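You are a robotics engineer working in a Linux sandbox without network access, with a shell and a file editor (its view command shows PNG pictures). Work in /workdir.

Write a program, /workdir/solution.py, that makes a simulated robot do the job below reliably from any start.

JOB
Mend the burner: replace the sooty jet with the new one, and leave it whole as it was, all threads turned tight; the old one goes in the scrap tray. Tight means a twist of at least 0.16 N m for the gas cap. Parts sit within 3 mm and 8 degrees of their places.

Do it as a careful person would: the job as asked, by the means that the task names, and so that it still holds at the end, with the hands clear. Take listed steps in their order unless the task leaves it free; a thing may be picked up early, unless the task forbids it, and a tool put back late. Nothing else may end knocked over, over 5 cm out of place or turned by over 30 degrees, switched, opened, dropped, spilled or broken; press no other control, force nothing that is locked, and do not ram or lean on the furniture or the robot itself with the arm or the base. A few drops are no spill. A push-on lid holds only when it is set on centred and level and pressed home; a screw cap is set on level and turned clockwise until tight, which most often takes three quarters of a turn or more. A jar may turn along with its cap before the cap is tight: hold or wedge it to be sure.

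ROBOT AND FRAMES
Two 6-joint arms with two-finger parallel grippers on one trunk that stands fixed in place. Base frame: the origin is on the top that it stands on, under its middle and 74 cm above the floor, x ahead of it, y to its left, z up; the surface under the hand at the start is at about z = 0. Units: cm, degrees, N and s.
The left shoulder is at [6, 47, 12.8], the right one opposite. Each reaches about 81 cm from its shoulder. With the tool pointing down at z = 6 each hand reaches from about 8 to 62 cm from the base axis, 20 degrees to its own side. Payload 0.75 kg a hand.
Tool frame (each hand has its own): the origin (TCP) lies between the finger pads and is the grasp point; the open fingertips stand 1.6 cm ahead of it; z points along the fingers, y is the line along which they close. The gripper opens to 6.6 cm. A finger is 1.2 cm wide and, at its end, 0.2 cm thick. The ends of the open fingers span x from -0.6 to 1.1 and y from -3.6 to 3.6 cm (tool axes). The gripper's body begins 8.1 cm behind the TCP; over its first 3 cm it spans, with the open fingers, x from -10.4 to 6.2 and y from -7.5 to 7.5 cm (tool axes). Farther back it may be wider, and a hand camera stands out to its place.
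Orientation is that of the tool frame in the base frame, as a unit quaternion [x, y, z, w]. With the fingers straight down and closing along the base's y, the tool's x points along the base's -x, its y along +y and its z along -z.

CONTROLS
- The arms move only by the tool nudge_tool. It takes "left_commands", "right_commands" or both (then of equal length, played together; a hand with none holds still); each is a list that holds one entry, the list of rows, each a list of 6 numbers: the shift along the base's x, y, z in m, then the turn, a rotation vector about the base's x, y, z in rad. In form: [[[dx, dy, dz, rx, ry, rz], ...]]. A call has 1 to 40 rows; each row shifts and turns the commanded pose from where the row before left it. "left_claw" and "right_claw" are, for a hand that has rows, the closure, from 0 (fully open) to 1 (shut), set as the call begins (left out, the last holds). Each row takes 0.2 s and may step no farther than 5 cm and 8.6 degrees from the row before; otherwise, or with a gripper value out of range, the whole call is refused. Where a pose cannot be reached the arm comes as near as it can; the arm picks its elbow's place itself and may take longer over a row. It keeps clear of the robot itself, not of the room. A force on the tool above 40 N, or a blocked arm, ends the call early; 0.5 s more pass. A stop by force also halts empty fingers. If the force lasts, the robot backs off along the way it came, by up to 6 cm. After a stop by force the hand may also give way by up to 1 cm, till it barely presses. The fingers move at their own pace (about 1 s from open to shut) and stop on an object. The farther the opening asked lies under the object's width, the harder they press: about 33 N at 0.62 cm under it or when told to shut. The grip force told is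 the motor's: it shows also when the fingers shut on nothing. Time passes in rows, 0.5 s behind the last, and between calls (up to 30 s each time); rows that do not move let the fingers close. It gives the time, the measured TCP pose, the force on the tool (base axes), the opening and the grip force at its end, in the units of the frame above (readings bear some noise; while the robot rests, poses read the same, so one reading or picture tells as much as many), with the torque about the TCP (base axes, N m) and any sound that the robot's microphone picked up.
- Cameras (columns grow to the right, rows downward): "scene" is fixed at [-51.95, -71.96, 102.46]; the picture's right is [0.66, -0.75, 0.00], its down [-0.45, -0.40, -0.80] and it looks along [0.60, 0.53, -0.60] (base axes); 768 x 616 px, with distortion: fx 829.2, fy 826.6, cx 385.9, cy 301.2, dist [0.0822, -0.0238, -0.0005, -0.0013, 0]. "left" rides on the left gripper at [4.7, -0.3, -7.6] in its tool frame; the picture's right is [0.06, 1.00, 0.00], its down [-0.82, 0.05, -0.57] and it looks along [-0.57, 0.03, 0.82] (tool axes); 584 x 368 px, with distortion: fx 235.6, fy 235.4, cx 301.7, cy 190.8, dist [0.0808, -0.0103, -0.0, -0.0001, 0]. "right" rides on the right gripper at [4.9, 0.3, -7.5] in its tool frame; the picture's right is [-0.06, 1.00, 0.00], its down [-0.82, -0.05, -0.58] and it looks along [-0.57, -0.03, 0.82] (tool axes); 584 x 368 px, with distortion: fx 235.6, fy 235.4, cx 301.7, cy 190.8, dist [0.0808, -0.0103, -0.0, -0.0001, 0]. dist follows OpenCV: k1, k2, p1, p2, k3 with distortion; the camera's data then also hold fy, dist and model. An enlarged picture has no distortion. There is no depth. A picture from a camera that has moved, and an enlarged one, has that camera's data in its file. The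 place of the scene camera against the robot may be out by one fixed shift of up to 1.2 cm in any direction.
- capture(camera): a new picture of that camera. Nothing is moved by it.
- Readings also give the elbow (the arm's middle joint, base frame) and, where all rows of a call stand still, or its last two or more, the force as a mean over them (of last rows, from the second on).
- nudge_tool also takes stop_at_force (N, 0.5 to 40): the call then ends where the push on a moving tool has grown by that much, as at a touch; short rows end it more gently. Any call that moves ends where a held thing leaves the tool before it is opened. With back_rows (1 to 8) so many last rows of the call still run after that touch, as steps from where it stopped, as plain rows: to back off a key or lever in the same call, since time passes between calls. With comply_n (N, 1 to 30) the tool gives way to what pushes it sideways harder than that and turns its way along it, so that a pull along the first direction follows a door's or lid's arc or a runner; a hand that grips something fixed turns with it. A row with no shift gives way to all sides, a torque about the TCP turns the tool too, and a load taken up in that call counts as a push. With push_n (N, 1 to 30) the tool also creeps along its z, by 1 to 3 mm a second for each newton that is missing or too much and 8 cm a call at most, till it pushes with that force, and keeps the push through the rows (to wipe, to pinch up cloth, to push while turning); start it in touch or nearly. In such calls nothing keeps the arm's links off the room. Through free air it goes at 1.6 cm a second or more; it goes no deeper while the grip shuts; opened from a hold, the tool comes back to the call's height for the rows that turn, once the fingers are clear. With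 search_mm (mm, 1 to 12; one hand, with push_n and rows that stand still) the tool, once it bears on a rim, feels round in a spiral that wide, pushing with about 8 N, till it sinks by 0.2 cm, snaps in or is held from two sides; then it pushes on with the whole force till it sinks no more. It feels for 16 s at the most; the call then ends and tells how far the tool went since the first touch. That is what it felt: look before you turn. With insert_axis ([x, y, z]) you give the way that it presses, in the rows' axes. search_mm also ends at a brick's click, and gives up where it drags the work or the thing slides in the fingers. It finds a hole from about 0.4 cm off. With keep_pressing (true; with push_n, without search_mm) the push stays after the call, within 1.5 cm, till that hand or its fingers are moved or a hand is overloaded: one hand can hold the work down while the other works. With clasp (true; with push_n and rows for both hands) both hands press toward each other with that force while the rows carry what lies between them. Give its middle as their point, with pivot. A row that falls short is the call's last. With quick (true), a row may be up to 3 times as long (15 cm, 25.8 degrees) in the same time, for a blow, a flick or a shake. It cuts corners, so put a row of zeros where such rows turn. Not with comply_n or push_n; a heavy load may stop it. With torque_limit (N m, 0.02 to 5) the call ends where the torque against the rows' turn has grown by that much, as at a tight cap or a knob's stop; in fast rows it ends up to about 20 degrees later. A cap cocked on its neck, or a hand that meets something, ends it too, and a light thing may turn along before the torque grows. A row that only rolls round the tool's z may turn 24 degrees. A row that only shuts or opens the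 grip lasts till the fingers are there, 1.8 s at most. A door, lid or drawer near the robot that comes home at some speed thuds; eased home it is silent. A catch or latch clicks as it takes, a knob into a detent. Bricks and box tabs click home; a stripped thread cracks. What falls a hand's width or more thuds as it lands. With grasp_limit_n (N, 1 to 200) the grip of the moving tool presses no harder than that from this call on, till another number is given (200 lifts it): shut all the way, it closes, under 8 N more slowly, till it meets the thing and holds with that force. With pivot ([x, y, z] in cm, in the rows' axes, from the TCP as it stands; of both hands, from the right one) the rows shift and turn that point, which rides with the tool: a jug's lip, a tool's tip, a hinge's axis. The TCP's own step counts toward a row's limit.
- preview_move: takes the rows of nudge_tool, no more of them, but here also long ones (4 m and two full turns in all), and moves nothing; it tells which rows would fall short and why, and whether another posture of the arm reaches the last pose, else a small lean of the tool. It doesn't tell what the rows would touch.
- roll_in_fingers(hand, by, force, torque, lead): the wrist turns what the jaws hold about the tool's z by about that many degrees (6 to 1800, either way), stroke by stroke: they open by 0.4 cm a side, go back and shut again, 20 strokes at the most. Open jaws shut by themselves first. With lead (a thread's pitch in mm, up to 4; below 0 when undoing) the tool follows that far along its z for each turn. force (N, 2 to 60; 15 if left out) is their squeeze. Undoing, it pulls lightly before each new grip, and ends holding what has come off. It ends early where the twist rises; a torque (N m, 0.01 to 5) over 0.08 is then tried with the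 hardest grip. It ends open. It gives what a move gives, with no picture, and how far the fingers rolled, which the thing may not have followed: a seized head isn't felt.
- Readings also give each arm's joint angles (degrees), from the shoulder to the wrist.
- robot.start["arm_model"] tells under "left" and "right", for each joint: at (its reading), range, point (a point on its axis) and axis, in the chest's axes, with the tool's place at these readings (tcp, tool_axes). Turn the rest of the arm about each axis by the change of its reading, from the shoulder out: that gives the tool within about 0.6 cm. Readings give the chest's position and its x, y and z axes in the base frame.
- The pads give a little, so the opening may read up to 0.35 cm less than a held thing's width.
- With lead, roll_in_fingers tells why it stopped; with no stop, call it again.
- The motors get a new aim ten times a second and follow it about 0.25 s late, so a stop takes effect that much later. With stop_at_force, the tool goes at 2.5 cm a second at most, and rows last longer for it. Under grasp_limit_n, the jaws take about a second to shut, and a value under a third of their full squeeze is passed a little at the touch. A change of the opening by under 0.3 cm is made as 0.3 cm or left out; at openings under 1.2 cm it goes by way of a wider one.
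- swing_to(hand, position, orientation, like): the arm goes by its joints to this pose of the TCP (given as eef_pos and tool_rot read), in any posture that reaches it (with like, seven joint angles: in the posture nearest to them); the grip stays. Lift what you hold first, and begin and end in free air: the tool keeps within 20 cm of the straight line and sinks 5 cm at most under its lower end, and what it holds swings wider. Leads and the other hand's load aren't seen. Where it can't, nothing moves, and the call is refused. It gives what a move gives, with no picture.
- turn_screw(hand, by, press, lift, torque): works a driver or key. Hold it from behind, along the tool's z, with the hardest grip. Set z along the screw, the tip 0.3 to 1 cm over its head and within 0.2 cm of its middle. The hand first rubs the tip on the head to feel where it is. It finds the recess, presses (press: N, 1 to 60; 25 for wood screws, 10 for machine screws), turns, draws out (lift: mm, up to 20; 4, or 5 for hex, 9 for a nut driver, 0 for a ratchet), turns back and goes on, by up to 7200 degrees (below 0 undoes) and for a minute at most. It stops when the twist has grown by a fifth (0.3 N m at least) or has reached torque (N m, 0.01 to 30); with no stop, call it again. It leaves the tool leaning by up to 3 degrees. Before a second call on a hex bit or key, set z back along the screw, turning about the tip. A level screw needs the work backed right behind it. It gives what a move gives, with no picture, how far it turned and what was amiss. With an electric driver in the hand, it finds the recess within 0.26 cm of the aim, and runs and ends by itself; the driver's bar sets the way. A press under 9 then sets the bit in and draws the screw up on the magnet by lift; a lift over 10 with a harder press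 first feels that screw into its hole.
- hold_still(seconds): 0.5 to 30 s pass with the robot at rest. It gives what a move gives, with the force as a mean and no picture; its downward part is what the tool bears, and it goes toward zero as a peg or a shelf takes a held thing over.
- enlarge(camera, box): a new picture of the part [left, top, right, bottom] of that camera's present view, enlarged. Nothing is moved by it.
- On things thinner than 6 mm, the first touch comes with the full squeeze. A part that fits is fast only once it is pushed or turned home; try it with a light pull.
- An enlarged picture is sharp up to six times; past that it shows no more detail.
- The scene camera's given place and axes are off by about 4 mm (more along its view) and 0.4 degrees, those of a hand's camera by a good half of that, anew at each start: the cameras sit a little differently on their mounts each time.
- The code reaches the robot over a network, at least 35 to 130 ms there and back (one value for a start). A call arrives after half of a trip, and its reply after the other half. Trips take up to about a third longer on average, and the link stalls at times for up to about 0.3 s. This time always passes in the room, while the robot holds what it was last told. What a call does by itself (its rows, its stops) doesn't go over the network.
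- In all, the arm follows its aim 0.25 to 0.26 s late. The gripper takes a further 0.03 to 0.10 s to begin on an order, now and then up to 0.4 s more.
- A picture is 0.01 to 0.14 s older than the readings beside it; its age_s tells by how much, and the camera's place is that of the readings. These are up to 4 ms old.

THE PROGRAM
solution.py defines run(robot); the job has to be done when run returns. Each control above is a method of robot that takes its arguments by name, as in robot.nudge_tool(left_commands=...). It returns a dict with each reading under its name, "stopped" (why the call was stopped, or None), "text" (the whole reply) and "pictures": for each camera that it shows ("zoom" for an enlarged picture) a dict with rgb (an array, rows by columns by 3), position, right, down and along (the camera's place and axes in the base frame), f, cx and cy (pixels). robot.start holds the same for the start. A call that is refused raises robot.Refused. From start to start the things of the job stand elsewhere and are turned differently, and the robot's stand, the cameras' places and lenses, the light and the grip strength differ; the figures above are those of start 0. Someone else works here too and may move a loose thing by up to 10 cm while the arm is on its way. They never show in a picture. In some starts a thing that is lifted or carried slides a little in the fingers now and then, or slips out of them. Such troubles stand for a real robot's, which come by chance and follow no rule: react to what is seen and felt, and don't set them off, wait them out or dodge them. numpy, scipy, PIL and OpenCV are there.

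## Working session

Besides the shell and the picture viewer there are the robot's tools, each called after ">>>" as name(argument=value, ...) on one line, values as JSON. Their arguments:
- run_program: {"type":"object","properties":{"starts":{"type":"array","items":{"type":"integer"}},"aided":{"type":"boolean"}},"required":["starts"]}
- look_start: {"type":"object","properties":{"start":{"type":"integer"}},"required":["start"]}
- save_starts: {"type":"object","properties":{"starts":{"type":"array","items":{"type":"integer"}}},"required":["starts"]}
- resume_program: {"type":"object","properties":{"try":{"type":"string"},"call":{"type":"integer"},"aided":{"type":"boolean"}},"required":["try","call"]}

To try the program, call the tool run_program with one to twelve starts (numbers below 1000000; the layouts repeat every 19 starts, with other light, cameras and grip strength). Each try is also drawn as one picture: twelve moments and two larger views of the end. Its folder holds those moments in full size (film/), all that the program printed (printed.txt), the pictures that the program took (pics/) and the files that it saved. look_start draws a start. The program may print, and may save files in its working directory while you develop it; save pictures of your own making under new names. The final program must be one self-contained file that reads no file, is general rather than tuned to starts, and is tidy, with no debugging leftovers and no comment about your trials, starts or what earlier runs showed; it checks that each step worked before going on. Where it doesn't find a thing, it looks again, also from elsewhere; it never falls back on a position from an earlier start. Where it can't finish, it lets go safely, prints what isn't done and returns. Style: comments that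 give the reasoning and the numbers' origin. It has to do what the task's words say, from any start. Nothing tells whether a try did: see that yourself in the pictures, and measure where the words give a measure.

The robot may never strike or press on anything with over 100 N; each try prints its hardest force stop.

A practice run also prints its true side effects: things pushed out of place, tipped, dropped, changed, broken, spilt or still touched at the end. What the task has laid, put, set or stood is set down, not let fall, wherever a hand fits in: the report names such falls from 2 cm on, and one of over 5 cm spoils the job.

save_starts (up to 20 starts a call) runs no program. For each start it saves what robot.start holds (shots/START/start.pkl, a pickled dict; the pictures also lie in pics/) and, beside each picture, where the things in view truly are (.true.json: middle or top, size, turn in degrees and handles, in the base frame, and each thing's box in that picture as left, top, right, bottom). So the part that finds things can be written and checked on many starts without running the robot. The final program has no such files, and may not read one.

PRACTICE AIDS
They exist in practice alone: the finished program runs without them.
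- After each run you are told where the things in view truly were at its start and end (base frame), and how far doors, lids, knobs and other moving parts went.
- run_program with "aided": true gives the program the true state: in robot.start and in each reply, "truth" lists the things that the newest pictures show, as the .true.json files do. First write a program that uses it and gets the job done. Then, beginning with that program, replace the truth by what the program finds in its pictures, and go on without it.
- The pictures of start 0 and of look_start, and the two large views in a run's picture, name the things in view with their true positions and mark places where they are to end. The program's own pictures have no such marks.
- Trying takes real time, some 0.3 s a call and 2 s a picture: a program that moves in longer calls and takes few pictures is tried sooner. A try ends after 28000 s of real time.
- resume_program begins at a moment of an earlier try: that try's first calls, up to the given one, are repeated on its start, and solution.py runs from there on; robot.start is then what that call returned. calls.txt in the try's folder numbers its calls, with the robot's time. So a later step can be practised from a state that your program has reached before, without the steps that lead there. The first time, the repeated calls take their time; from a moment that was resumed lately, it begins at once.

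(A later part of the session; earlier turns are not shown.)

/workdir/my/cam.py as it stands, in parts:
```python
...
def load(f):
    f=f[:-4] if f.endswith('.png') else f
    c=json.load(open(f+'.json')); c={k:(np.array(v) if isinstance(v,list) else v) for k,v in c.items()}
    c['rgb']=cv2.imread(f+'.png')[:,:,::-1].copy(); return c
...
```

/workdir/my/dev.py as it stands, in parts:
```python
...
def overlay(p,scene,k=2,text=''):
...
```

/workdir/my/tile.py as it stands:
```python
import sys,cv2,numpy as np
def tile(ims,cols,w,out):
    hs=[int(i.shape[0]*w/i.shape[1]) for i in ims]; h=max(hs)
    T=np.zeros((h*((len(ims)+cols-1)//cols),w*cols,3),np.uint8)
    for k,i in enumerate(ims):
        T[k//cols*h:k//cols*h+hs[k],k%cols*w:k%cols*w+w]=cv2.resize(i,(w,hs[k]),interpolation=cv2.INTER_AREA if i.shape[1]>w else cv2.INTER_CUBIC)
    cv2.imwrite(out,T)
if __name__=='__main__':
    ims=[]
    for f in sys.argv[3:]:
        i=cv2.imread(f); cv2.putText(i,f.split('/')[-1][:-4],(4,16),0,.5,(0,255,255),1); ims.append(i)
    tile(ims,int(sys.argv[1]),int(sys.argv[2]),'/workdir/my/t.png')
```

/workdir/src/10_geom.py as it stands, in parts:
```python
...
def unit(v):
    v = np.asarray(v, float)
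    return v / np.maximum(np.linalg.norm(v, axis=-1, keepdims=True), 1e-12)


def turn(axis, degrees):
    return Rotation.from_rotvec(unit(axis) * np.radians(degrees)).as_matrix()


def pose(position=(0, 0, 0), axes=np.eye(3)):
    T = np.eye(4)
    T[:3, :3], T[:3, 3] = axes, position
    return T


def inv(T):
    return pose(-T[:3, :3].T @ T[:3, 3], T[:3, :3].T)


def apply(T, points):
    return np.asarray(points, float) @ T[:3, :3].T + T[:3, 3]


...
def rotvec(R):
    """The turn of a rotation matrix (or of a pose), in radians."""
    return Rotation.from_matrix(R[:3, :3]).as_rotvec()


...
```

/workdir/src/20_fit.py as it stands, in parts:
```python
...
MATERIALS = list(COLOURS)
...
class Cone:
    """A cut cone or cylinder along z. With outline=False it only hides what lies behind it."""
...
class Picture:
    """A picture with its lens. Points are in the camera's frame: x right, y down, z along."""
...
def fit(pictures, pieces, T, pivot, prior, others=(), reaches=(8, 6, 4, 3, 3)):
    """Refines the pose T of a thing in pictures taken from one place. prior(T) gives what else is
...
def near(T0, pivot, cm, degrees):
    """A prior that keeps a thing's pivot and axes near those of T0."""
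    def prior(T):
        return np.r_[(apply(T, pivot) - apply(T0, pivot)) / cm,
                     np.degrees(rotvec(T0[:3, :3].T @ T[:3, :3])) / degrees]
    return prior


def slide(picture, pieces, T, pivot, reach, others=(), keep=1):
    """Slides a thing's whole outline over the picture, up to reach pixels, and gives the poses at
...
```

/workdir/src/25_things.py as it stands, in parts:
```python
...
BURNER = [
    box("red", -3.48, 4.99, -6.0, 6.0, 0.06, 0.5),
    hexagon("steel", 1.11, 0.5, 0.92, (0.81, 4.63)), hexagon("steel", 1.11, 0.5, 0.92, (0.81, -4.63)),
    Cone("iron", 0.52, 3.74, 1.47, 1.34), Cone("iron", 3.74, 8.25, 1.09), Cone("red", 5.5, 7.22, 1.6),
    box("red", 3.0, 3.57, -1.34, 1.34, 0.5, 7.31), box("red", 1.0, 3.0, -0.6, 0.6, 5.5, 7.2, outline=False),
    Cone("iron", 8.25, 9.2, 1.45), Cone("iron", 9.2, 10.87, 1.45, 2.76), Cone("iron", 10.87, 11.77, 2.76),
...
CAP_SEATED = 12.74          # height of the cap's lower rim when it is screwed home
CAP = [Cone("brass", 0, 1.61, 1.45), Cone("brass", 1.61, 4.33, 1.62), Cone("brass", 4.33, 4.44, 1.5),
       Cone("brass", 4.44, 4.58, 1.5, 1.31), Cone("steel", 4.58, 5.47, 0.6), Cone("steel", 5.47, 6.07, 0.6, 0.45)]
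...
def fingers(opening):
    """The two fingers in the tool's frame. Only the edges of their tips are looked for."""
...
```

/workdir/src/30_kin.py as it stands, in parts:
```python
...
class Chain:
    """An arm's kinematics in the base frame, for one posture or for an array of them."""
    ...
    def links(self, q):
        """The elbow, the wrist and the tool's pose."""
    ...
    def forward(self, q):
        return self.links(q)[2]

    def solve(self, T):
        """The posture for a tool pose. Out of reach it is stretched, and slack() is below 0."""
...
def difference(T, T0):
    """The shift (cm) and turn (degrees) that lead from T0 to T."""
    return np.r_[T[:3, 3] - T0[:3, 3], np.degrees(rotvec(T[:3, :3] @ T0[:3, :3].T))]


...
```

>>> run_program(starts=[7,16,4], aided=true)

```text
start 7: the program ran to its end; ended at 138 s after 132 calls; force stops 0; side effects: none; picture: runs/012_start7/film.png
truly, at the start (base frame, cm): new jet middle [23.8, -16.6, 0.6], turned -12.0 degrees; gas cap middle [22.0, -3.0, 15.8], turned -90.0 degrees; scrap tray top [22.0, 33.0, 0.4], turned -90.0 degrees; leaflet middle [50.3, -7.2, 13.3], turned -80.0 degrees; scrap tray middle [22.0, 33.0, 1.4], turned -90.0 degrees
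truly, at the end (base frame, cm): new jet middle [23.8, -16.6, 0.6], turned -12.0 degrees; gas cap middle [22.0, -3.0, 15.8], turned -90.0 degrees; scrap tray middle [22.0, 33.0, 1.4], turned -90.0 degrees; ball valve lever middle [63.3, -57.0, 4.8], turned to 0.0 degrees (shut 90.0, open 0.0)
truly, parts that move: ball valve lever turns from 90 (shut) to 0 (open) degrees: 0 at the start, 0 to 0 on the way, 0 at the end

start 16: the program ran to its end; ended at 137 s after 133 calls; force stops 0; side effects: none; picture: runs/012_start16/film.png
truly, at the start (base frame, cm): new jet middle [34.3, -9.0, 0.6], turned -150.0 degrees; gas cap middle [22.0, -8.0, 15.8], turned -90.0 degrees; scrap tray top [22.0, 28.0, 0.4], turned -90.0 degrees; scrap tray middle [22.0, 28.0, 1.4], turned -90.0 degrees; leaflet middle [61.4, -6.3, 13.3], turned -98.0 degrees
truly, at the end (base frame, cm): new jet middle [34.3, -9.0, 0.6], turned -150.0 degrees; gas cap middle [22.0, -8.0, 15.8], turned -90.0 degrees; sooty jet middle [22.0, -8.0, 12.8], turned -90.0 degrees; scrap tray top [22.0, 28.0, 0.4], turned -90.0 degrees; scrap tray middle [22.0, 28.0, 1.4], turned -90.0 degrees

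start 4: the program ran to its end; ended at 126 s after 132 calls; force stops 0; side effects: none; picture: runs/012_start4/film.png
truly, at the start (base frame, cm): new jet middle [27.9, -34.2, 0.6], turned 101.0 degrees; gas cap middle [22.0, -13.0, 15.8], turned -90.0 degrees; scrap tray top [22.0, 23.0, 0.4], turned -90.0 degrees; leaflet middle [57.2, -23.5, 13.3], turned -81.0 degrees; scrap tray middle [22.0, 23.0, 1.4], turned -90.0 degrees
truly, at the end (base frame, cm): new jet middle [27.9, -34.2, 0.6], turned 101.0 degrees; gas cap middle [22.0, -13.0, 15.8], turned -90.0 degrees; scrap tray top [22.0, 23.0, 0.4], turned -90.0 degrees; scrap tray middle [22.0, 23.0, 1.4], turned -90.0 degrees; leaflet middle [57.2, -23.5, 13.3], turned -81.0 degrees
```

```bash
cd /workdir; export OMP_NUM_THREADS=1; cat > my/t7.py <<'E'
exec(open('/workdir/my/dev.py').read())
import time
def lifted(pieces,dz):
    return [Cone(MATERIALS[p.material],p.z0+dz,p.z1+dz,p.r0,p.r1) for p in pieces]
WHOLE=BURNER+lifted(CAP,CAP_SEATED); piv=np.array([0,0,9.])
rd=lambda r,h:pose(r[h+'_eef_pos'],Rotation.from_quat(r[h+'_tool_rot']).as_matrix())
out=[]
for run in sys.argv[1:]:
    log,am,B,sp,s0=pickle.load(open(f'runs/{run}/log.pkl','rb')); ims=[]; mounts={}
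    for h in ('right','left'):
        M=inv(rd(s0,h))@Picture(sp[h]).camera
        l=next(l for l in log if l['h']==h and 'fing' in l); p=Picture(l['fing']); T1=inv(M); m=fingers(6.6); tp=np.array([0,0,1.6])
        f=max((fit([p],m,T,tp,near(T1,tp,.25,.25),reaches=(12,8,6,4,3,3)) for T in slide(p,m,T1,tp,40,keep=3)),key=lambda f:f.support)
        mounts[h]=(M,inv(f.pose)); print(run,h,'finger',f.support,(inv(f.pose)-M)[:3,3])
    for l in log:
        h=l['h']; p,z=Picture(l['pic']),Picture(l['zoom']); M,Mc=mounts[h]; read=p.camera@inv(M); T0=inv(read@Mc)@pose(B); oth=[(fingers(6.6),inv(Mc))]
        c=[fit([p],WHOLE,T,piv,near(T,piv,1.5,4),oth,reaches=(6,5,4,3)) for T in slide(p,WHOLE,T0,piv,35,oth,keep=2)]
        f=max(c,key=lambda f:f.support); f=fit([z],WHOLE,f.pose,piv,near(f.pose,piv,1.5,4),oth,reaches=(5,4,3,3))
        true=pose(B)@inv(f.pose)@inv(Mc); d=difference(true,read)
        ch=Chain(am[h],np.array([0,0,12.8])); q=ch.solve(read)
        print(h[0],str(l['tag'])[:9].ljust(9),f'{f.support:.2f} {f.count:4d} q',q.round(0),'d',d.round(2),'dq',(ch.solve(true)-q).round(2))
        out.append(dict(run=run,h=h,q=q,read=read,Tco=f.pose,M=M,Mc=Mc,B=B,support=f.support,count=f.count,tag=l['tag'],aim=l['aim'],am=am[h],r=l['r']))
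        ims.append(overlay(z,[(WHOLE,f.pose)]+oth,1,f'{f.support:.2f}'))
    tile(ims[:24],4,480,'my/t.png')
pickle.dump(out,open('my/obs.pkl','wb'))
E
python3 my/t7.py 012_start16 012_start4 012_start7 > my/t7.txt; grep finger my/t7.txt; tail -42 my/t7.txt
```

```text
012_start16 right finger 0.9473684210526315 [ 0.052  0.05  -0.041]
012_start16 left finger 0.8872180451127819 [-0.111 -0.1    0.037]
012_start4 right finger 0.9932934582725202 [-0.065  0.113 -0.272]
012_start4 left finger 0.9810639424325769 [-0.244 -0.07   0.326]
012_start7 right finger 0.9481481481481482 [ 0.308  0.09  -0.129]
012_start7 left finger 1.0 [ 0.029 -0.002 -0.027]
012_start7 right finger 0.9481481481481482 [ 0.308  0.09  -0.129]
012_start7 left finger 1.0 [ 0.029 -0.002 -0.027]
r v         0.92  391 q [37. 10. 86. 42. 92. 16.] d [ 0.16  0.12  0.22  2.18 -0.48 -0.46] dq [-0.54 -0.64  1.    1.42 -1.32 -1.58]
r v         0.93  409 q [51.  2. 96. 29. 73. 13.] d [-0.02  0.29  0.3   2.03 -0.42 -0.2 ] dq [-0.13 -0.71  0.83  1.29 -1.68 -1.07]
r v         0.97  371 q [50. 12. 79. 29. 88. 45.] d [-0.    0.2   0.2   2.44 -0.12  0.13] dq [-0.44 -0.83  1.3   1.56 -1.79 -1.73]
r v         0.82  365 q [ 68. -32. 137.   6.  30. -12.] d [-0.46 -0.03  0.5   1.81 -0.48  0.05] dq [ 1.13 -1.47  0.86 -1.03 -1.34  1.76]
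r v         0.91  397 q [ 56.   7.  84.  19.  83. -27.] d [-0.26  0.36  0.3   2.02 -0.03  0.25] dq [ 0.07 -0.72  0.75  1.21 -1.55 -0.77]
r v         0.92  422 q [ 52.  -5.  86.  18.  88. -31.] d [-0.31  0.47  0.39  1.5  -0.26  0.44] dq [ 0.48 -0.33 -0.05  0.71 -0.96 -0.16]
r v         0.93  358 q [ 50.  33.  44.  25. 114. -78.] d [-0.27  0.23  0.28  2.22  0.14 -0.09] dq [-0.16 -1.56  2.33  1.19 -2.26 -0.83]
r v         0.94  357 q [ 63.  19.  62.   5.  98. -89.] d [-0.44  0.31  0.22  1.9   0.39  0.77] dq [ 0.14 -0.95  1.11  1.2  -1.63 -0.62]
r ('b', 1)  0.92  364 q [ 64.  17.  62.   5.  98. -89.] d [-0.48  0.28  0.21  1.89  0.31  0.91] dq [ 0.2  -1.03  1.25  1.14 -1.72 -0.68]
r ('b', -1) 0.94  364 q [ 63.  19.  62.   5.  98. -89.] d [-0.47  0.29  0.24  1.89  0.35  0.76] dq [ 0.17 -1.01  1.18  1.17 -1.64 -0.57]
r v         0.89  373 q [ 49.  12.  79.  24.  88. -85.] d [-0.21  0.22  0.35  2.1  -0.15  0.1 ] dq [-0.14 -1.    1.11  1.31 -1.52 -1.  ]
r v         0.91  351 q [ 48.  -2. 107.  34.  63. -82.] d [-0.14  0.14  0.36  1.97 -0.55 -0.39] dq [-0.04 -1.07  1.18  1.5  -1.66 -1.16]
r v         0.85  424 q [  36.  -27.  128.   43.   57. -100.] d [-0.12 -0.08  0.39  1.57 -0.99 -0.68] dq [-0.19 -1.46  1.04  1.19 -1.18 -0.77]
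r v         0.82  409 q [  22.  -26.  133.   55.   65. -123.] d [ 0.02 -0.29  0.25  1.25 -1.11 -1.02] dq [-0.96 -1.37  1.15  1.28 -0.58 -1.26]
r v         0.94  363 q [  51.   17.   74.   24.   89. -133.] d [-0.29  0.17  0.27  2.1  -0.18 -0.  ] dq [-0.05 -1.27  1.68  1.2  -1.94 -0.98]
r v         0.93  356 q [ 85. -32. 143. -58.  26. -93.] d [-0.98 -0.17 -0.05  0.71  0.28  0.83] dq [ 2.36 -0.95  0.96 -1.74  0.75  2.89]
r v         0.90  313 q [114.  -1. 145. -97.  70. -50.] d [-0.72 -0.59 -0.66 -1.03  0.48  0.18] dq [2.03 0.31 0.61 1.96 0.38 0.17]
r v         0.90  327 q [121.  -5. 145. -88.  73. -31.] d [-0.8  -0.6  -0.64 -1.03  0.48  0.28] dq [2.3  0.38 0.43 2.1  0.54 0.22]
r v         0.85  411 q [111. -41. 157. -76.  51.  25.] d [-1.02 -0.32 -0.39 -0.32  0.51  1.14] dq [ 3.86 -0.24  0.57  1.12  2.07  0.97]
r v         0.86  363 q [ 91. -16. 120. -33.  51.  50.] d [-0.81  0.08  0.23  1.09  0.59  1.24] dq [ 1.   -0.82  0.47  0.41 -0.83  0.14]
r v         0.92  382 q [ 76.  -7.  93.  -4.  71. 107.] d [-0.45  0.14  0.25  1.8   0.07  0.79] dq [ 0.37 -1.02  1.04  0.63 -1.76 -0.29]
r v         0.94  365 q [ 75.  -8.  93.  -2.  72. 115.] d [-0.47  0.13  0.26  1.86 -0.02  0.75] dq [ 0.42 -1.1   1.11  0.58 -1.82 -0.25]
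r ('b', 1)  0.95  371 q [ 74.  -9.  93.  -2.  73. 115.] d [-0.46  0.09  0.26  1.87  0.02  0.79] dq [ 0.35 -1.14  1.16  0.67 -1.83 -0.36]
r ('b', -1) 0.95  366 q [ 74.  -8.  92.  -2.  72. 115.] d [-0.47  0.09  0.27  1.85 -0.02  0.82] dq [ 0.38 -1.16  1.19  0.63 -1.83 -0.35]
r v         0.95  372 q [ 45.  11.  70.  30.  93. 149.] d [-0.11 -0.04  0.28  2.22 -0.4  -0.02] dq [-0.48 -1.41  1.97  1.32 -1.94 -1.44]
r v         0.91  376 q [ 26.   0. 102.  52.  82. 129.] d [ 0.14 -0.33  0.2   1.76 -0.99 -1.12] dq [-0.97 -1.18  1.67  1.45 -1.19 -1.8 ]
r v         0.89  396 q [ 65. -24. 126.  13.  36. 110.] d [-0.26 -0.12  0.36  1.97 -0.7  -0.09] dq [ 0.43 -1.44  1.39  0.31 -2.09 -0.03]
r v         0.71  377 q [118. -19. 125. -52.  70. 118.] d [-1.21 -0.49 -0.05  0.2   0.57  1.63] dq [ 2.6  -0.71  0.56  0.39  0.47  0.79]
r v         0.88  377 q [ 74.  35.  39.  -5. 112. 138.] d [-0.37  0.21  0.07  1.59  0.48  1.1 ] dq [ 0.16 -1.38  2.13  0.92 -2.21 -0.51]
r v         0.93  342 q [ 43. -33. 159. 108.  37.  43.] d [-0.03 -0.74 -0.24  0.07 -0.85 -1.8 ] dq [ 0.05 -2.08  1.82  2.02 -1.58 -1.66]
l v         0.92  455 q [-52.  -7.  99. -26.  67.  58.] d [ 0.25  0.48 -0.52  2.82  0.05  0.06] dq [-0.03  0.81 -0.86  2.15  2.02 -1.19]
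l v         0.75  395 q [-40.  -5. 120. -61.  56.  90.] d [-0.47  0.07 -0.6   2.11  1.11 -2.14] dq [-0.38  1.2  -1.07  2.28  2.12 -1.39]
l v         0.92  365 q [-42.   8.  92. -41.  74. 117.] d [-0.03  0.54 -0.61  2.97  0.58 -0.55] dq [-0.11  0.75 -0.81  2.25  1.99 -1.56]
l v         0.86  339 q [-48.  38.  49. -39. 101. 103.] d [ 0.29  0.55 -0.52  3.68 -0.14  0.03] dq [-0.12  1.51 -2.41  2.06  2.77 -2.27]
l v         0.91  394 q [-77. -15. 103.  10.  55. 159.] d [ 0.71  0.37 -0.19  1.51 -0.86  1.29] dq [ 0.38  0.41 -0.4   1.64  1.41 -0.77]
l v         0.78  335 q [-59. -11. 133. -77.  23. 112.] d [-0.72 -0.35 -0.27  0.52  0.66 -2.59] dq [-0.17  0.93 -0.69  0.99  2.28  0.02]
l v         0.91  392 q [-76.  21.  56.   5.  95.   0.] d [ 0.59  0.37  0.03  1.86 -1.86  2.1 ] dq [-0.24  0.86 -1.36  2.54  2.04 -1.58]
l v         0.84  407 q [-71. -21. 132. -12.  20. -11.] d [ 0.03  0.14 -0.46  1.7  -0.09 -0.94] dq [ 0.42  0.58 -0.4  -0.69  1.59  1.92]
l v         0.80  395 q [-104.  -21.  132.   57.   46.  -95.] d [ 0.72 -0.09  0.54 -1.2  -1.8   0.97] dq [ 0.31 -0.04  0.09  2.96  0.75 -1.9 ]
l v         0.94  355 q [-88. -10. 136.  95.  25.  75.] d [ 0.52 -0.39  0.58 -1.38 -1.62  0.18] dq [ 0.44  0.43 -0.34  4.44  0.86 -3.34]
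```

View /workdir/my/t.png

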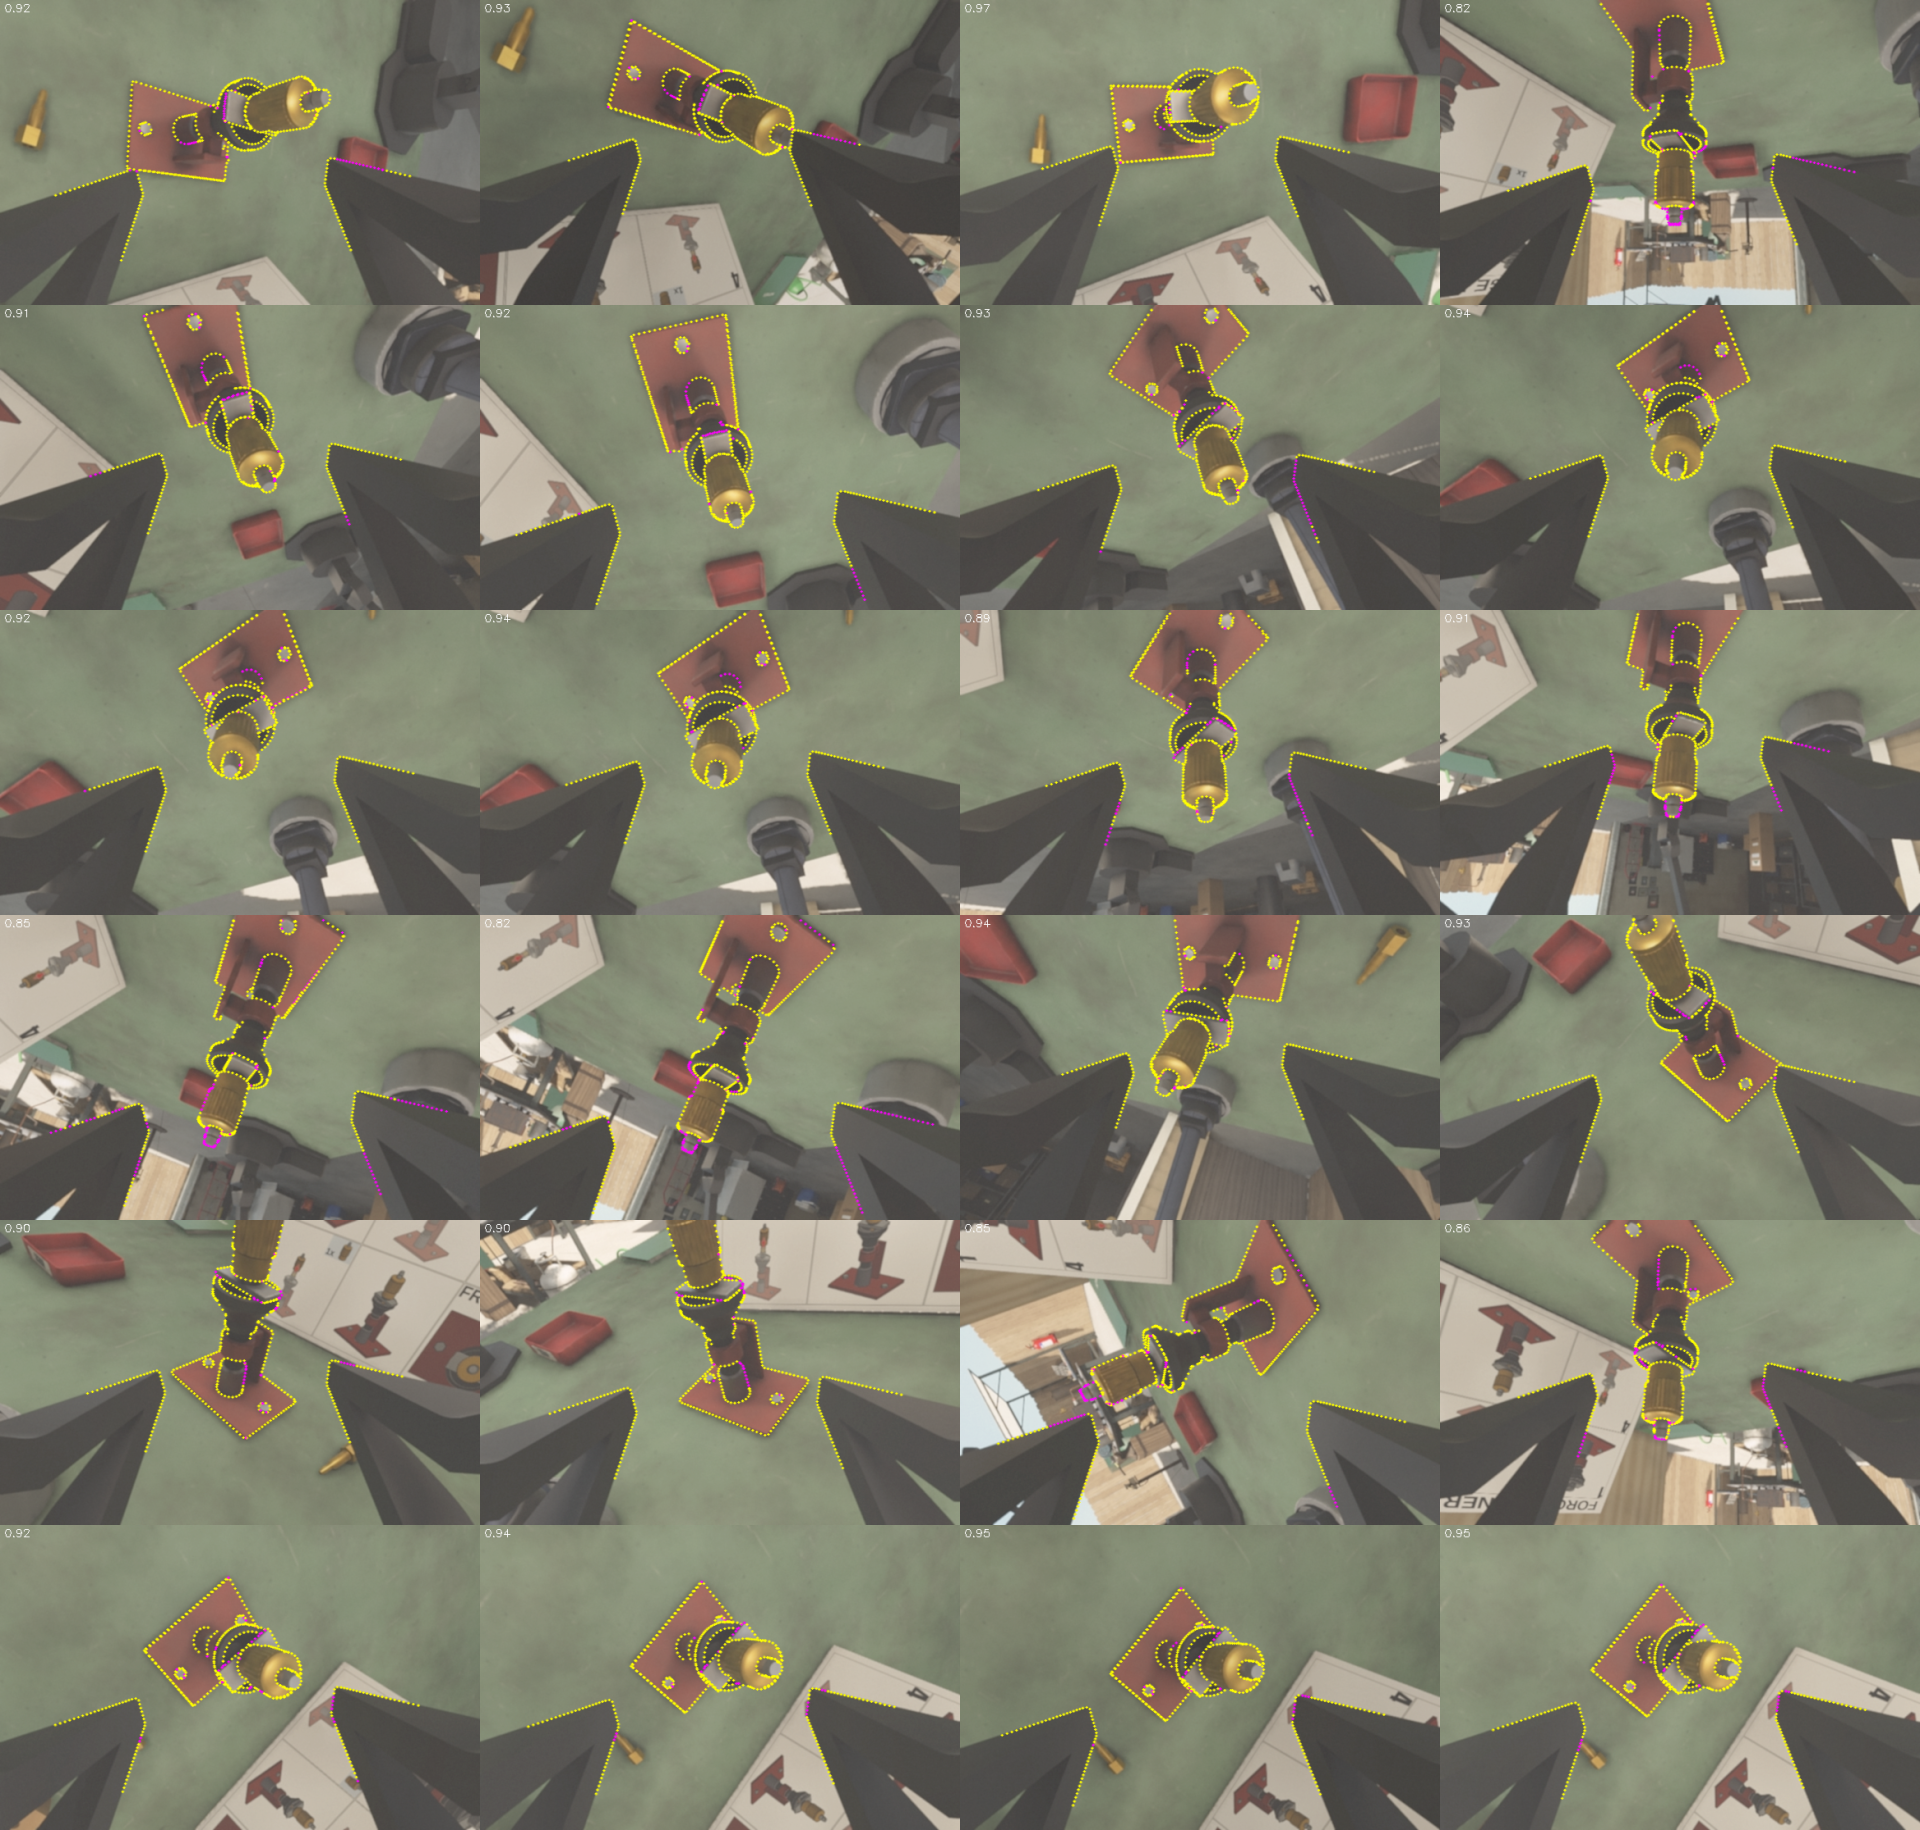

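```bash
cd /workdir; export OMP_NUM_THREADS=1; cat > my/t8.py <<'E'
exec(open('/workdir/my/dev.py').read())
from scipy.optimize import least_squares
obs=pickle.load(open('my/obs.pkl','rb'))
se=lambda x:pose(x[:3],Rotation.from_rotvec(np.radians(x[3:])).as_matrix())
def torques(ch,q):
    e,w,T=ch.links(q); S=ch.shoulder; g=-Z*9.81/100
    hand=apply(T,[-1,0,-11]); fore=(e+w)/2; up=(e+S)/2
    lat=turn(Z,q[0])@Y; f=unit(w-e); pit=turn(f,q[3])@lat
    m=lambda P,o,ax:sum(k*np.cross(p-o,g)@ax for k,p in P)
    H=[(.9,hand)]
    return np.array([0,m(H+[(.75,fore),(.8,up)],S,lat),m(H+[(.75,fore)],e,lat),m(H,w,f),m(H,w,pit),m(H,w,T[:3,2])])
blocks=dict(dq=(6,3.),base=(6,1.),cam=(6,.3),link=(3,.3),sag=(6,2.),sgn=(6,1.),gain=(6,.02),fore=(6,1.),hand=(6,1.))
def predict(P,o,ch):
    g=lambda k:P.get(k,np.zeros(blocks[k][0])); q=o['q']; tau=o['tau']
    L=(ch.upper,ch.fore,ch.hand); ch.upper,ch.fore,ch.hand=L+g('link')
    T=ch.forward(q+g('dq')+g('sag')*tau+g('sgn')*np.tanh(tau/.1)+g('gain')*q); ch.upper,ch.fore,ch.hand=L
    Sh=pose(ch.shoulder)
    return Sh@se(g('base'))@inv(Sh)@T@se(g('cam'))
for run in ('012_start16','012_start4','012_start7'):
  for h in ('right',):
    O=[o for o in obs if o['run']==run and o['h']==h and o['support']>.8]; ch=Chain(O[0]['am'],np.array([0,0,12.8]))
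    for o in O: o['tau']=torques(ch,o['q']); o['true']=pose(o['B'])@inv(o['Tco'])@inv(o['Mc'])
    for use in ([],['dq'],['dq','base'],['dq','cam'],['dq','cam','base'],['dq','cam','sag'],['dq','cam','sgn'],['dq','cam','base','link'],['dq','cam','base','sag'],['dq','cam','base','sag','sgn','link']):
        def un(x):
            P={};i=0
            for k in use: P[k]=x[i:i+blocks[k][0]]; i+=blocks[k][0]
            return P
        def res(x):
            P=un(x); r=[]
            for o in O:
                T=predict(P,o,ch); c=o['B']+9*Z; D=T@inv(o['true'])
                r.append(np.r_[(apply(D,c)-c)/.04,np.degrees(rotvec(D))/.1])
            return np.r_[np.ravel(r),np.concatenate([P[k]/blocks[k][1] for k in use]+[[]])]
        n=sum(blocks[k][0] for k in use); x=least_squares(res,np.zeros(n),max_nfev=8).x if n else np.zeros(0)
        r=res(x)[:6*len(O)].reshape(-1,6); print(run,h,use,'rms cm %.3f deg %.3f'%(np.sqrt((r[:,:3]**2).mean())*.04,np.sqrt((r[:,3:]**2).mean())*.1))
        if len(use) in (3,6) or use==['dq','cam']: print('     ',' '.join(f'{k}{v.round(2)}' for k,v in un(x).items()))
E
python3 my/t8.py
```

```text
012_start16 right [] rms cm 0.631 deg 1.769
012_start16 right ['dq'] rms cm 0.096 deg 0.350
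012_start16 right ['dq', 'base'] rms cm 0.074 deg 0.162
012_start16 right ['dq', 'cam'] rms cm 0.068 deg 0.335
      dq[ 1.02  0.13 -0.13 -1.39 -1.27  3.4 ] cam[ 0.04 -0.12 -0.08 -0.13 -0.18  0.03]
012_start16 right ['dq', 'cam', 'base'] rms cm 0.039 deg 0.128
      dq[ 0.45  0.8  -0.28 -1.4  -1.23  3.08] cam[ 0.01 -0.12 -0.18 -0.12 -0.09  0.03] base[-0.45  0.14 -0.26  0.56 -0.43  0.05]
012_start16 right ['dq', 'cam', 'sag'] rms cm 0.062 deg 0.295
      dq[ 1.01 -0.06 -0.34 -1.4  -1.53  3.34] cam[ 0.04 -0.12 -0.18 -0.09 -0.14  0.03] sag[ 0.    0.03  0.14 -0.46 -0.61  0.89]
012_start16 right ['dq', 'cam', 'sgn'] rms cm 0.069 deg 0.306
      dq[ 1.01  0.12  0.02 -1.41 -1.4   3.37] cam[ 0.06 -0.13 -0.14 -0.1  -0.11  0.03] sgn[-0.    0.02  0.   -0.17 -0.1   0.04]
012_start16 right ['dq', 'cam', 'base', 'link'] rms cm 0.038 deg 0.128
012_start16 right ['dq', 'cam', 'base', 'sag'] rms cm 0.034 deg 0.105
012_start16 right ['dq', 'cam', 'base', 'sag', 'sgn', 'link'] rms cm 0.034 deg 0.104
      dq[ 0.42  0.24 -0.21 -1.4  -1.21  3.05] cam[ 0.03 -0.12 -0.21 -0.09 -0.08  0.03] base[-0.41  0.26 -0.4   0.21 -0.29  0.05] sag[ 0.    0.03  0.02 -0.37 -0.51 -0.08] sgn[ 0.    0.03 -0.02 -0.05  0.01 -0.13] link[-0.06 -0.02 -0.21]
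012_start4 right [] rms cm 0.682 deg 1.353
012_start4 right ['dq'] rms cm 0.179 deg 0.340
012_start4 right ['dq', 'base'] rms cm 0.115 deg 0.207
012_start4 right ['dq', 'cam'] rms cm 0.106 deg 0.313
      dq[ 0.89 -0.47  0.45  0.28 -1.95  1.89] cam[-0.04 -0.06 -0.23 -0.01 -0.38  0.02]
012_start4 right ['dq', 'cam', 'base'] rms cm 0.036 deg 0.118
      dq[ 0.03  0.23 -0.3   0.18 -1.65  1.19] cam[-0.08 -0.09 -0.14 -0.03 -0.28  0.01] base[-0.72  0.01 -0.23  0.46  0.1   0.  ]
012_start4 right ['dq', 'cam', 'sag'] rms cm 0.088 deg 0.304
      dq[ 0.85 -0.98 -0.64  0.32 -2.11  1.81] cam[-0.05 -0.06 -0.28 -0.03 -0.38  0.02] sag[ 0.    0.11  0.35 -0.1  -0.51  0.37]
012_start4 right ['dq', 'cam', 'sgn'] rms cm 0.105 deg 0.308
      dq[ 0.88 -0.41  0.49  0.28 -2.03  1.86] cam[-0.04 -0.06 -0.27 -0.01 -0.35  0.02] sgn[-0.   -0.05  0.05 -0.07 -0.07  0.21]
012_start4 right ['dq', 'cam', 'base', 'link'] rms cm 0.035 deg 0.118
012_start4 right ['dq', 'cam', 'base', 'sag'] rms cm 0.032 deg 0.106
012_start4 right ['dq', 'cam', 'base', 'sag', 'sgn', 'link'] rms cm 0.030 deg 0.105
      dq[ 0.02 -0.13 -0.23  0.18 -1.61  1.19] cam[-0.07 -0.09 -0.09 -0.03 -0.26  0.01] base[-0.75 -0.07 -0.38  0.15  0.23  0.  ] sag[-0.    0.01 -0.01 -0.28 -0.33 -0.6 ] sgn[-0.   -0.01 -0.03 -0.09 -0.02 -0.02] link[ 0.12  0.1  -0.09]
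012_start7 right [] rms cm 0.611 deg 1.136
012_start7 right ['dq'] rms cm 0.166 deg 0.275
012_start7 right ['dq', 'base'] rms cm 0.090 deg 0.170
012_start7 right ['dq', 'cam'] rms cm 0.116 deg 0.301
      dq[ 0.22 -0.51  0.56  0.94 -1.47 -0.63] cam[-0.09  0.02 -0.24 -0.1   0.01 -0.01]
012_start7 right ['dq', 'cam', 'base'] rms cm 0.041 deg 0.135
      dq[-0.18  0.51 -0.08  0.94 -1.38 -0.93] cam[-0.12  0.03 -0.24 -0.1   0.04 -0.01] base[-0.5  -0.2  -0.29  0.69 -0.18 -0.02]
012_start7 right ['dq', 'cam', 'sag'] rms cm 0.088 deg 0.263
      dq[ 0.18 -1.18  0.18  0.97 -1.7  -0.74] cam[-0.11  0.03 -0.3  -0.09  0.06 -0.01] sag[-0.    0.11  0.19 -0.35 -0.34  0.29]
012_start7 right ['dq', 'cam', 'sgn'] rms cm 0.116 deg 0.281
      dq[ 0.21 -0.44  0.58  0.92 -1.53 -0.64] cam[-0.08  0.02 -0.28 -0.09  0.05 -0.01] sgn[-0.   -0.05  0.06 -0.13 -0.09  0.02]
012_start7 right ['dq', 'cam', 'base', 'link'] rms cm 0.041 deg 0.135
012_start7 right ['dq', 'cam', 'base', 'sag'] rms cm 0.036 deg 0.117
012_start7 right ['dq', 'cam', 'base', 'sag', 'sgn', 'link'] rms cm 0.036 deg 0.115
      dq[-0.23 -0.12 -0.02  0.93 -1.35 -0.99] cam[-0.1   0.03 -0.2  -0.08  0.07 -0.01] base[-0.51 -0.14 -0.37  0.27 -0.02 -0.03] sag[-0.    0.03  0.02 -0.43 -0.39  0.03] sgn[-0.   -0.01 -0.   -0.04  0.01 -0.08] link[-0.03  0.04 -0.2 ]
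```

```bash
cd /workdir; export OMP_NUM_THREADS=1; cat > my/t9.py <<'E'
exec(open('/workdir/my/t8.py').read().split('blocks=')[0])
groups=[(r,h) for r in ('012_start16','012_start4','012_start7') for h in ('right','left')]
G={}
for r,h in groups:
    O=[o for o in obs if o['run']==r and o['h']==h and o['support']>.8]; ch=Chain(O[0]['am'],np.array([0,0,12.8]))
    G[r,h]=dict(ch=ch,q=np.array([o['q'] for o in O]),tau=np.array([torques(ch,o['q']) for o in O]),true=np.array([pose(o['B'])@inv(o['Tco'])@inv(o['Mc']) for o in O]),c=O[0]['B']+9*Z)
def run(shared,own,show=True):
    keys=[(None,k,s) for k,s in shared.items()]+[(g,k,s) for g in groups for k,s in own.items()]
    sig=np.concatenate([np.maximum(s,1e-5) for _,_,s in keys])
    def un(x):
        P={};i=0
        for g,k,s in keys: P[g,k]=x[i:i+len(s)]*sig[i:i+len(s)]; i+=len(s)
        return P
    def parts(x):
        P=un(x); out=[]
        for gk,d in G.items():
            g=lambda k,n=6:P.get((None,k),np.zeros(n))+P.get((gk,k),np.zeros(n)); ch=d['ch']; q,tau=d['q'],d['tau']
            L=(ch.upper,ch.fore,ch.hand); ch.upper,ch.fore,ch.hand=L+g('link',3)
            T=ch.forward(q+g('dq')+g('sag')*tau+g('sgn')*np.tanh(tau/.1)+g('gain')*q+g('s1')*np.sin(np.radians(q))+g('c1')*np.cos(np.radians(q))); ch.upper,ch.fore,ch.hand=L
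            Sh=pose(ch.shoulder); T=Sh@se(g('base'))@inv(Sh)@T@se(g('cam'))
            D=T@np.linalg.inv(d['true']); out.append(np.c_[(D[:,:3,:3]@d['c']+D[:,:3,3]-d['c'])/.04,Rotation.from_matrix(D[:,:3,:3]).as_rotvec(degrees=True)/.1])
        return out
    x=least_squares(lambda x:np.r_[np.vstack(parts(x)).ravel(),x],np.zeros(len(sig)),max_nfev=6).x
    r=np.vstack(parts(x)); print(list(shared),list(own),'rms cm %.3f deg %.3f'%(np.sqrt((r[:,:3]**2).mean())*.04,np.sqrt((r[:,3:]**2).mean())*.1))
    if show:
        P=un(x); print('   shared',' '.join(f'{k}{P[None,k].round(3)}' for k in shared))
        for g in groups: print('  ',g[0][9:],g[1][0],' '.join(f'{k}{P[g,k].round(2)}' for k in own))
o6=np.ones(6); camr=np.r_[.03,.03,.03,.25,.25,.25]
if __name__=='__main__':
    run(dict(cam=o6*[.3,.3,.3,0,0,0],sag=o6),dict(dq=o6*2,cam=camr))
    run(dict(cam=o6*[.3,.3,.3,0,0,0],sag=o6,sgn=o6*.3,link=np.ones(3)*.3),dict(dq=o6*2,cam=camr),0)
    run(dict(cam=o6*[.3,.3,.3,0,0,0],sag=o6,gain=o6*.02),dict(dq=o6*2,cam=camr))
    run(dict(cam=o6*[.3,.3,.3,0,0,0],sag=o6),dict(dq=o6*2,cam=camr,gain=o6*.02))
    run(dict(cam=o6*[.3,.3,.3,0,0,0],sag=o6),dict(dq=o6*2,cam=camr,base=o6*.5))
E
python3 my/t9.py
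```

```text
['cam', 'sag'] ['dq', 'cam'] rms cm 0.086 deg 0.275
   shared cam[-0.004 -0.012 -0.182 -0.    -0.    -0.   ] sag[ 0.     0.065  0.179 -0.272 -0.357 -0.025]
   16 r dq[ 1.   -0.23 -0.54 -1.38 -1.47  3.32] cam[ 0.04 -0.09  0.03 -0.09 -0.15  0.05]
   16 l dq[-0.48 -0.22 -0.87  0.45 -0.88  2.04] cam[ 0.02  0.05  0.06  0.03 -0.22  0.03]
   4 r dq[ 0.87 -0.79  0.    0.28 -2.12  1.83] cam[-0.04 -0.05 -0.1  -0.02 -0.37  0.03]
   4 l dq[-0.37 -1.11  0.23 -0.29 -2.26  3.02] cam[ 0.07  0.02 -0.01  0.16 -0.18  0.05]
   7 r dq[ 0.19 -0.94  0.15  0.96 -1.64 -0.71] cam[-0.09  0.04 -0.1  -0.1   0.03 -0.01]
   7 l dq[-0.28  0.26 -1.33  2.46  1.78 -1.67] cam[ 0.    0.04  0.12  0.05 -0.01 -0.03]
['cam', 'sag', 'sgn', 'link'] ['dq', 'cam'] rms cm 0.079 deg 0.246
['cam', 'sag', 'gain'] ['dq', 'cam'] rms cm 0.083 deg 0.270
   shared cam[-0.012 -0.007 -0.118  0.    -0.     0.   ] sag[-0.    -0.056  0.099 -0.262 -0.498  0.166] gain[ 0.003  0.009 -0.003 -0.    -0.004  0.   ]
   16 r dq[ 0.77  0.27  0.02 -1.37 -1.03  3.32] cam[ 0.04 -0.1   0.03 -0.1  -0.16  0.05]
   16 l dq[-0.26  0.25 -0.15  0.44 -0.64  2.05] cam[ 0.02  0.05  0.06  0.05 -0.21  0.03]
   4 r dq[ 0.65 -0.29  0.5   0.29 -1.61  1.83] cam[-0.03 -0.05 -0.08 -0.02 -0.37  0.03]
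   4 l dq[-0.14 -0.53  0.75 -0.28 -1.85  3.01] cam[ 0.07  0.02 -0.    0.16 -0.18  0.05]
   7 r dq[-0.04 -0.45  0.77  0.97 -1.28 -0.71] cam[-0.09  0.03 -0.11 -0.11  0.03 -0.01]
   7 l dq[-0.06  0.74 -0.66  2.48  2.09 -1.69] cam[-0.01  0.05  0.11  0.06 -0.02 -0.03]
['cam', 'sag'] ['dq', 'cam', 'gain'] rms cm 0.072 deg 0.267
   shared cam[-0.007 -0.01  -0.106  0.    -0.     0.   ] sag[-0.    -0.113  0.171 -0.44  -0.588  0.078]
   16 r dq[ 0.85  0.61 -0.61 -1.39 -1.16  3.33] cam[ 0.04 -0.1  -0.   -0.09 -0.14  0.05] gain[ 0.    0.02  0.   -0.   -0.   -0.  ]
   16 l dq[-0.36  0.54 -0.02  0.5  -0.63  2.03] cam[ 0.02  0.06  0.02  0.06 -0.21  0.03] gain[ 0.    0.01 -0.01 -0.   -0.01 -0.  ]
   4 r dq[ 0.57 -0.01  0.3   0.31 -1.15  1.83] cam[-0.03 -0.04 -0.03 -0.02 -0.37  0.03] gain[ 0.    0.02 -0.   -0.01 -0.01  0.  ]
   4 l dq[ 0.05 -0.22  0.32 -0.32 -2.6   3.  ] cam[ 0.05  0.01  0.04  0.2  -0.2   0.05] gain[ 0.01  0.01 -0.   -0.    0.01  0.  ]
   7 r dq[-0.32 -0.3   0.66  0.99 -1.19 -0.76] cam[-0.1   0.04 -0.08 -0.12  0.04 -0.01] gain[ 0.01  0.02 -0.   -0.   -0.01  0.  ]
   7 l dq[-0.32  1.2  -1.27  2.61  2.05 -1.86] cam[ 0.02  0.03  0.05  0.08 -0.03 -0.03] gain[ 0.    0.01 -0.   -0.   -0.    0.  ]
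['cam', 'sag'] ['dq', 'cam', 'base'] rms cm 0.037 deg 0.109
   shared cam[-0.016 -0.035 -0.338 -0.    -0.     0.   ] sag[-0.     0.014 -0.012 -0.443 -0.321 -0.815]
   16 r dq[ 0.45  0.4  -0.19 -1.4  -1.19  3.05] cam[ 0.04 -0.07  0.   -0.09 -0.07  0.04] base[-0.43  0.19 -0.39  0.25 -0.3   0.03]
   16 l dq[-0.04 -0.02 -0.47  0.47 -0.66  2.31] cam[-0.01  0.06  0.    0.01 -0.12  0.04] base[-0.45 -0.17 -0.33  0.13  0.15 -0.  ]
   4 r dq[ 0.03 -0.15 -0.22  0.18 -1.6   1.18] cam[-0.05 -0.05  0.02 -0.02 -0.27  0.02] base[-0.69  0.06 -0.39  0.17  0.22  0.  ]
   4 l dq[ 0.05 -0.15 -0.1  -0.19 -1.87  3.09] cam[ 0.06  0.02 -0.    0.13 -0.11  0.05] base[-0.62  0.04 -0.31 -0.08  0.09  0.  ]
   7 r dq[-0.23  0.03  0.03  0.93 -1.35 -0.98] cam[-0.08  0.06 -0.02 -0.1   0.05 -0.01] base[-0.5  -0.14 -0.37  0.31 -0.03 -0.01]
   7 l dq[-0.68 -0.21 -0.26  2.71  1.99 -1.98] cam[ 0.03 -0.02 -0.   -0.09 -0.01 -0.03] base[ 0.46 -0.31 -0.42  0.07  0.32 -0.04]
```

```bash
cd /workdir; export OMP_NUM_THREADS=1; cat > my/t10.py <<'E'
src=open('/workdir/my/t9.py').read().split("if __name__")[0]
src=src.replace("c=O[0]['B']+9*Z)","c=O[0]['B']+9*Z,Tco=np.array([o['Tco'] for o in O]),Mc=O[0]['Mc'],B=O[0]['B'])")
src=src.replace("D=T@np.linalg.inv(d['true'])","Tc=d['Tco'].copy(); Tc[:,:3,3]*=1+g('scale',1)[0]; D=T@d['Mc']@Tc@inv(pose(d['B']))")
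exec(src)
t3=o6*[.3,.3,.3,0,0,0]
run(dict(cam=t3,sag=o6,scale=np.array([.02])),dict(dq=o6*2,cam=camr,base=o6*.5))
run(dict(cam=t3,sag=o6*[0,0,0,1,1,0],scale=np.array([.02]),link=np.ones(3)*.5),dict(dq=o6*2,cam=camr,base=t3*2))
run(dict(cam=t3,sag=o6*[0,1,1,1,1,0],scale=np.array([.02])),dict(dq=o6*2,cam=camr,base=t3*2,link=np.ones(3)*.5))
E
python3 my/t10.py
```

```text
['cam', 'sag', 'scale'] ['dq', 'cam', 'base'] rms cm 0.037 deg 0.109
   shared cam[-0.021 -0.035 -0.319 -0.     0.    -0.   ] sag[ 0.     0.014 -0.012 -0.444 -0.322 -0.814] scale[-0.001]
   16 r dq[ 0.45  0.39 -0.18 -1.4  -1.19  3.05] cam[ 0.04 -0.07  0.   -0.09 -0.07  0.04] base[-0.43  0.19 -0.4   0.25 -0.3   0.03]
   16 l dq[-0.04 -0.02 -0.47  0.47 -0.66  2.31] cam[-0.01  0.06  0.    0.01 -0.12  0.04] base[-0.45 -0.17 -0.34  0.13  0.15 -0.  ]
   4 r dq[ 0.03 -0.15 -0.21  0.18 -1.6   1.18] cam[-0.05 -0.05  0.02 -0.02 -0.27  0.02] base[-0.69  0.06 -0.4   0.17  0.22  0.  ]
   4 l dq[ 0.05 -0.15 -0.1  -0.19 -1.87  3.09] cam[ 0.06  0.02 -0.    0.13 -0.11  0.05] base[-0.62  0.04 -0.31 -0.09  0.09  0.  ]
   7 r dq[-0.24  0.02  0.03  0.93 -1.35 -0.98] cam[-0.08  0.06 -0.02 -0.1   0.05 -0.01] base[-0.5  -0.14 -0.38  0.31 -0.03 -0.01]
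   7 l dq[-0.68 -0.21 -0.26  2.7   1.99 -1.98] cam[ 0.03 -0.02 -0.   -0.09 -0.01 -0.03] base[ 0.47 -0.31 -0.43  0.07  0.32 -0.04]
['cam', 'sag', 'scale', 'link'] ['dq', 'cam', 'base'] rms cm 0.040 deg 0.130
   shared cam[-0.035 -0.037 -0.112  0.    -0.    -0.   ] sag[ 0.     0.    -0.    -0.642 -0.473 -0.   ] scale[-0.005] link[-0.157 -0.149 -0.312]
   16 r dq[ 0.32  0.21 -0.29 -1.45 -1.15  2.86] cam[ 0.04 -0.08  0.01 -0.08 -0.06  0.04] base[-0.46  0.42 -0.44  0.   -0.    0.  ]
   16 l dq[-0.14  0.36 -0.66  0.51 -0.63  2.2 ] cam[-0.01  0.06 -0.   -0.03 -0.13  0.04] base[-0.32 -0.37 -0.45  0.    0.   -0.  ]
   4 r dq[ 0.24 -0.11 -0.31  0.25 -1.59  1.43] cam[-0.05 -0.04  0.02 -0.03 -0.27  0.02] base[-0.48  0.14 -0.52  0.    0.   -0.  ]
   4 l dq[-0.02 -0.06 -0.19 -0.17 -1.87  3.01] cam[ 0.06  0.02 -0.01  0.15 -0.11  0.05] base[-0.49 -0.22 -0.42  0.    0.    0.  ]
   7 r dq[-0.21 -0.1  -0.12  0.96 -1.3  -0.92] cam[-0.08  0.06 -0.02 -0.1   0.04 -0.01] base[-0.39  0.03 -0.45  0.    0.    0.  ]
   7 l dq[-0.95  0.17 -0.46  2.63  2.01 -2.28] cam[ 0.03 -0.02  0.   -0.07  0.   -0.04] base[ 0.73 -0.42 -0.53  0.    0.    0.  ]
['cam', 'sag', 'scale'] ['dq', 'cam', 'base', 'link'] rms cm 0.040 deg 0.129
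   shared cam[-0.024 -0.04  -0.272  0.    -0.     0.   ] sag[ 0.     0.007 -0.027 -0.65  -0.45   0.   ] scale[-0.003]
   16 r dq[ 0.32  0.18 -0.19 -1.45 -1.15  2.86] cam[ 0.05 -0.07 -0.   -0.08 -0.06  0.04] base[-0.47  0.39 -0.44  0.   -0.   -0.  ] link[-0.12 -0.13 -0.16]
   16 l dq[-0.13  0.3  -0.54  0.5  -0.62  2.21] cam[ 0.    0.05 -0.   -0.03 -0.12  0.04] base[-0.25 -0.63 -0.37  0.    0.   -0.  ] link[-0.4  -0.25 -0.41]
   4 r dq[ 0.24 -0.14 -0.2   0.25 -1.59  1.43] cam[-0.05 -0.03 -0.   -0.03 -0.27  0.02] base[-0.52  0.05 -0.5   0.    0.   -0.  ] link[-0.08 -0.07 -0.09]
   4 l dq[ 0.01 -0.14 -0.08 -0.19 -1.82  3.03] cam[ 0.05  0.02  0.    0.14 -0.12  0.05] base[-0.64  0.26 -0.3   0.    0.   -0.  ] link[-0.02  0.19  0.11]
   7 r dq[-0.21 -0.15 -0.    0.96 -1.29 -0.92] cam[-0.07  0.06 -0.   -0.1   0.05 -0.01] base[-0.39  0.02 -0.45  0.    0.   -0.  ] link[-0.14 -0.13 -0.22]
   7 l dq[-0.95  0.08 -0.3   2.63  2.01 -2.27] cam[ 0.03 -0.02  0.   -0.07  0.   -0.04] base[ 0.64 -0.16 -0.51  0.    0.    0.  ] link[0.02 0.03 0.01]
```

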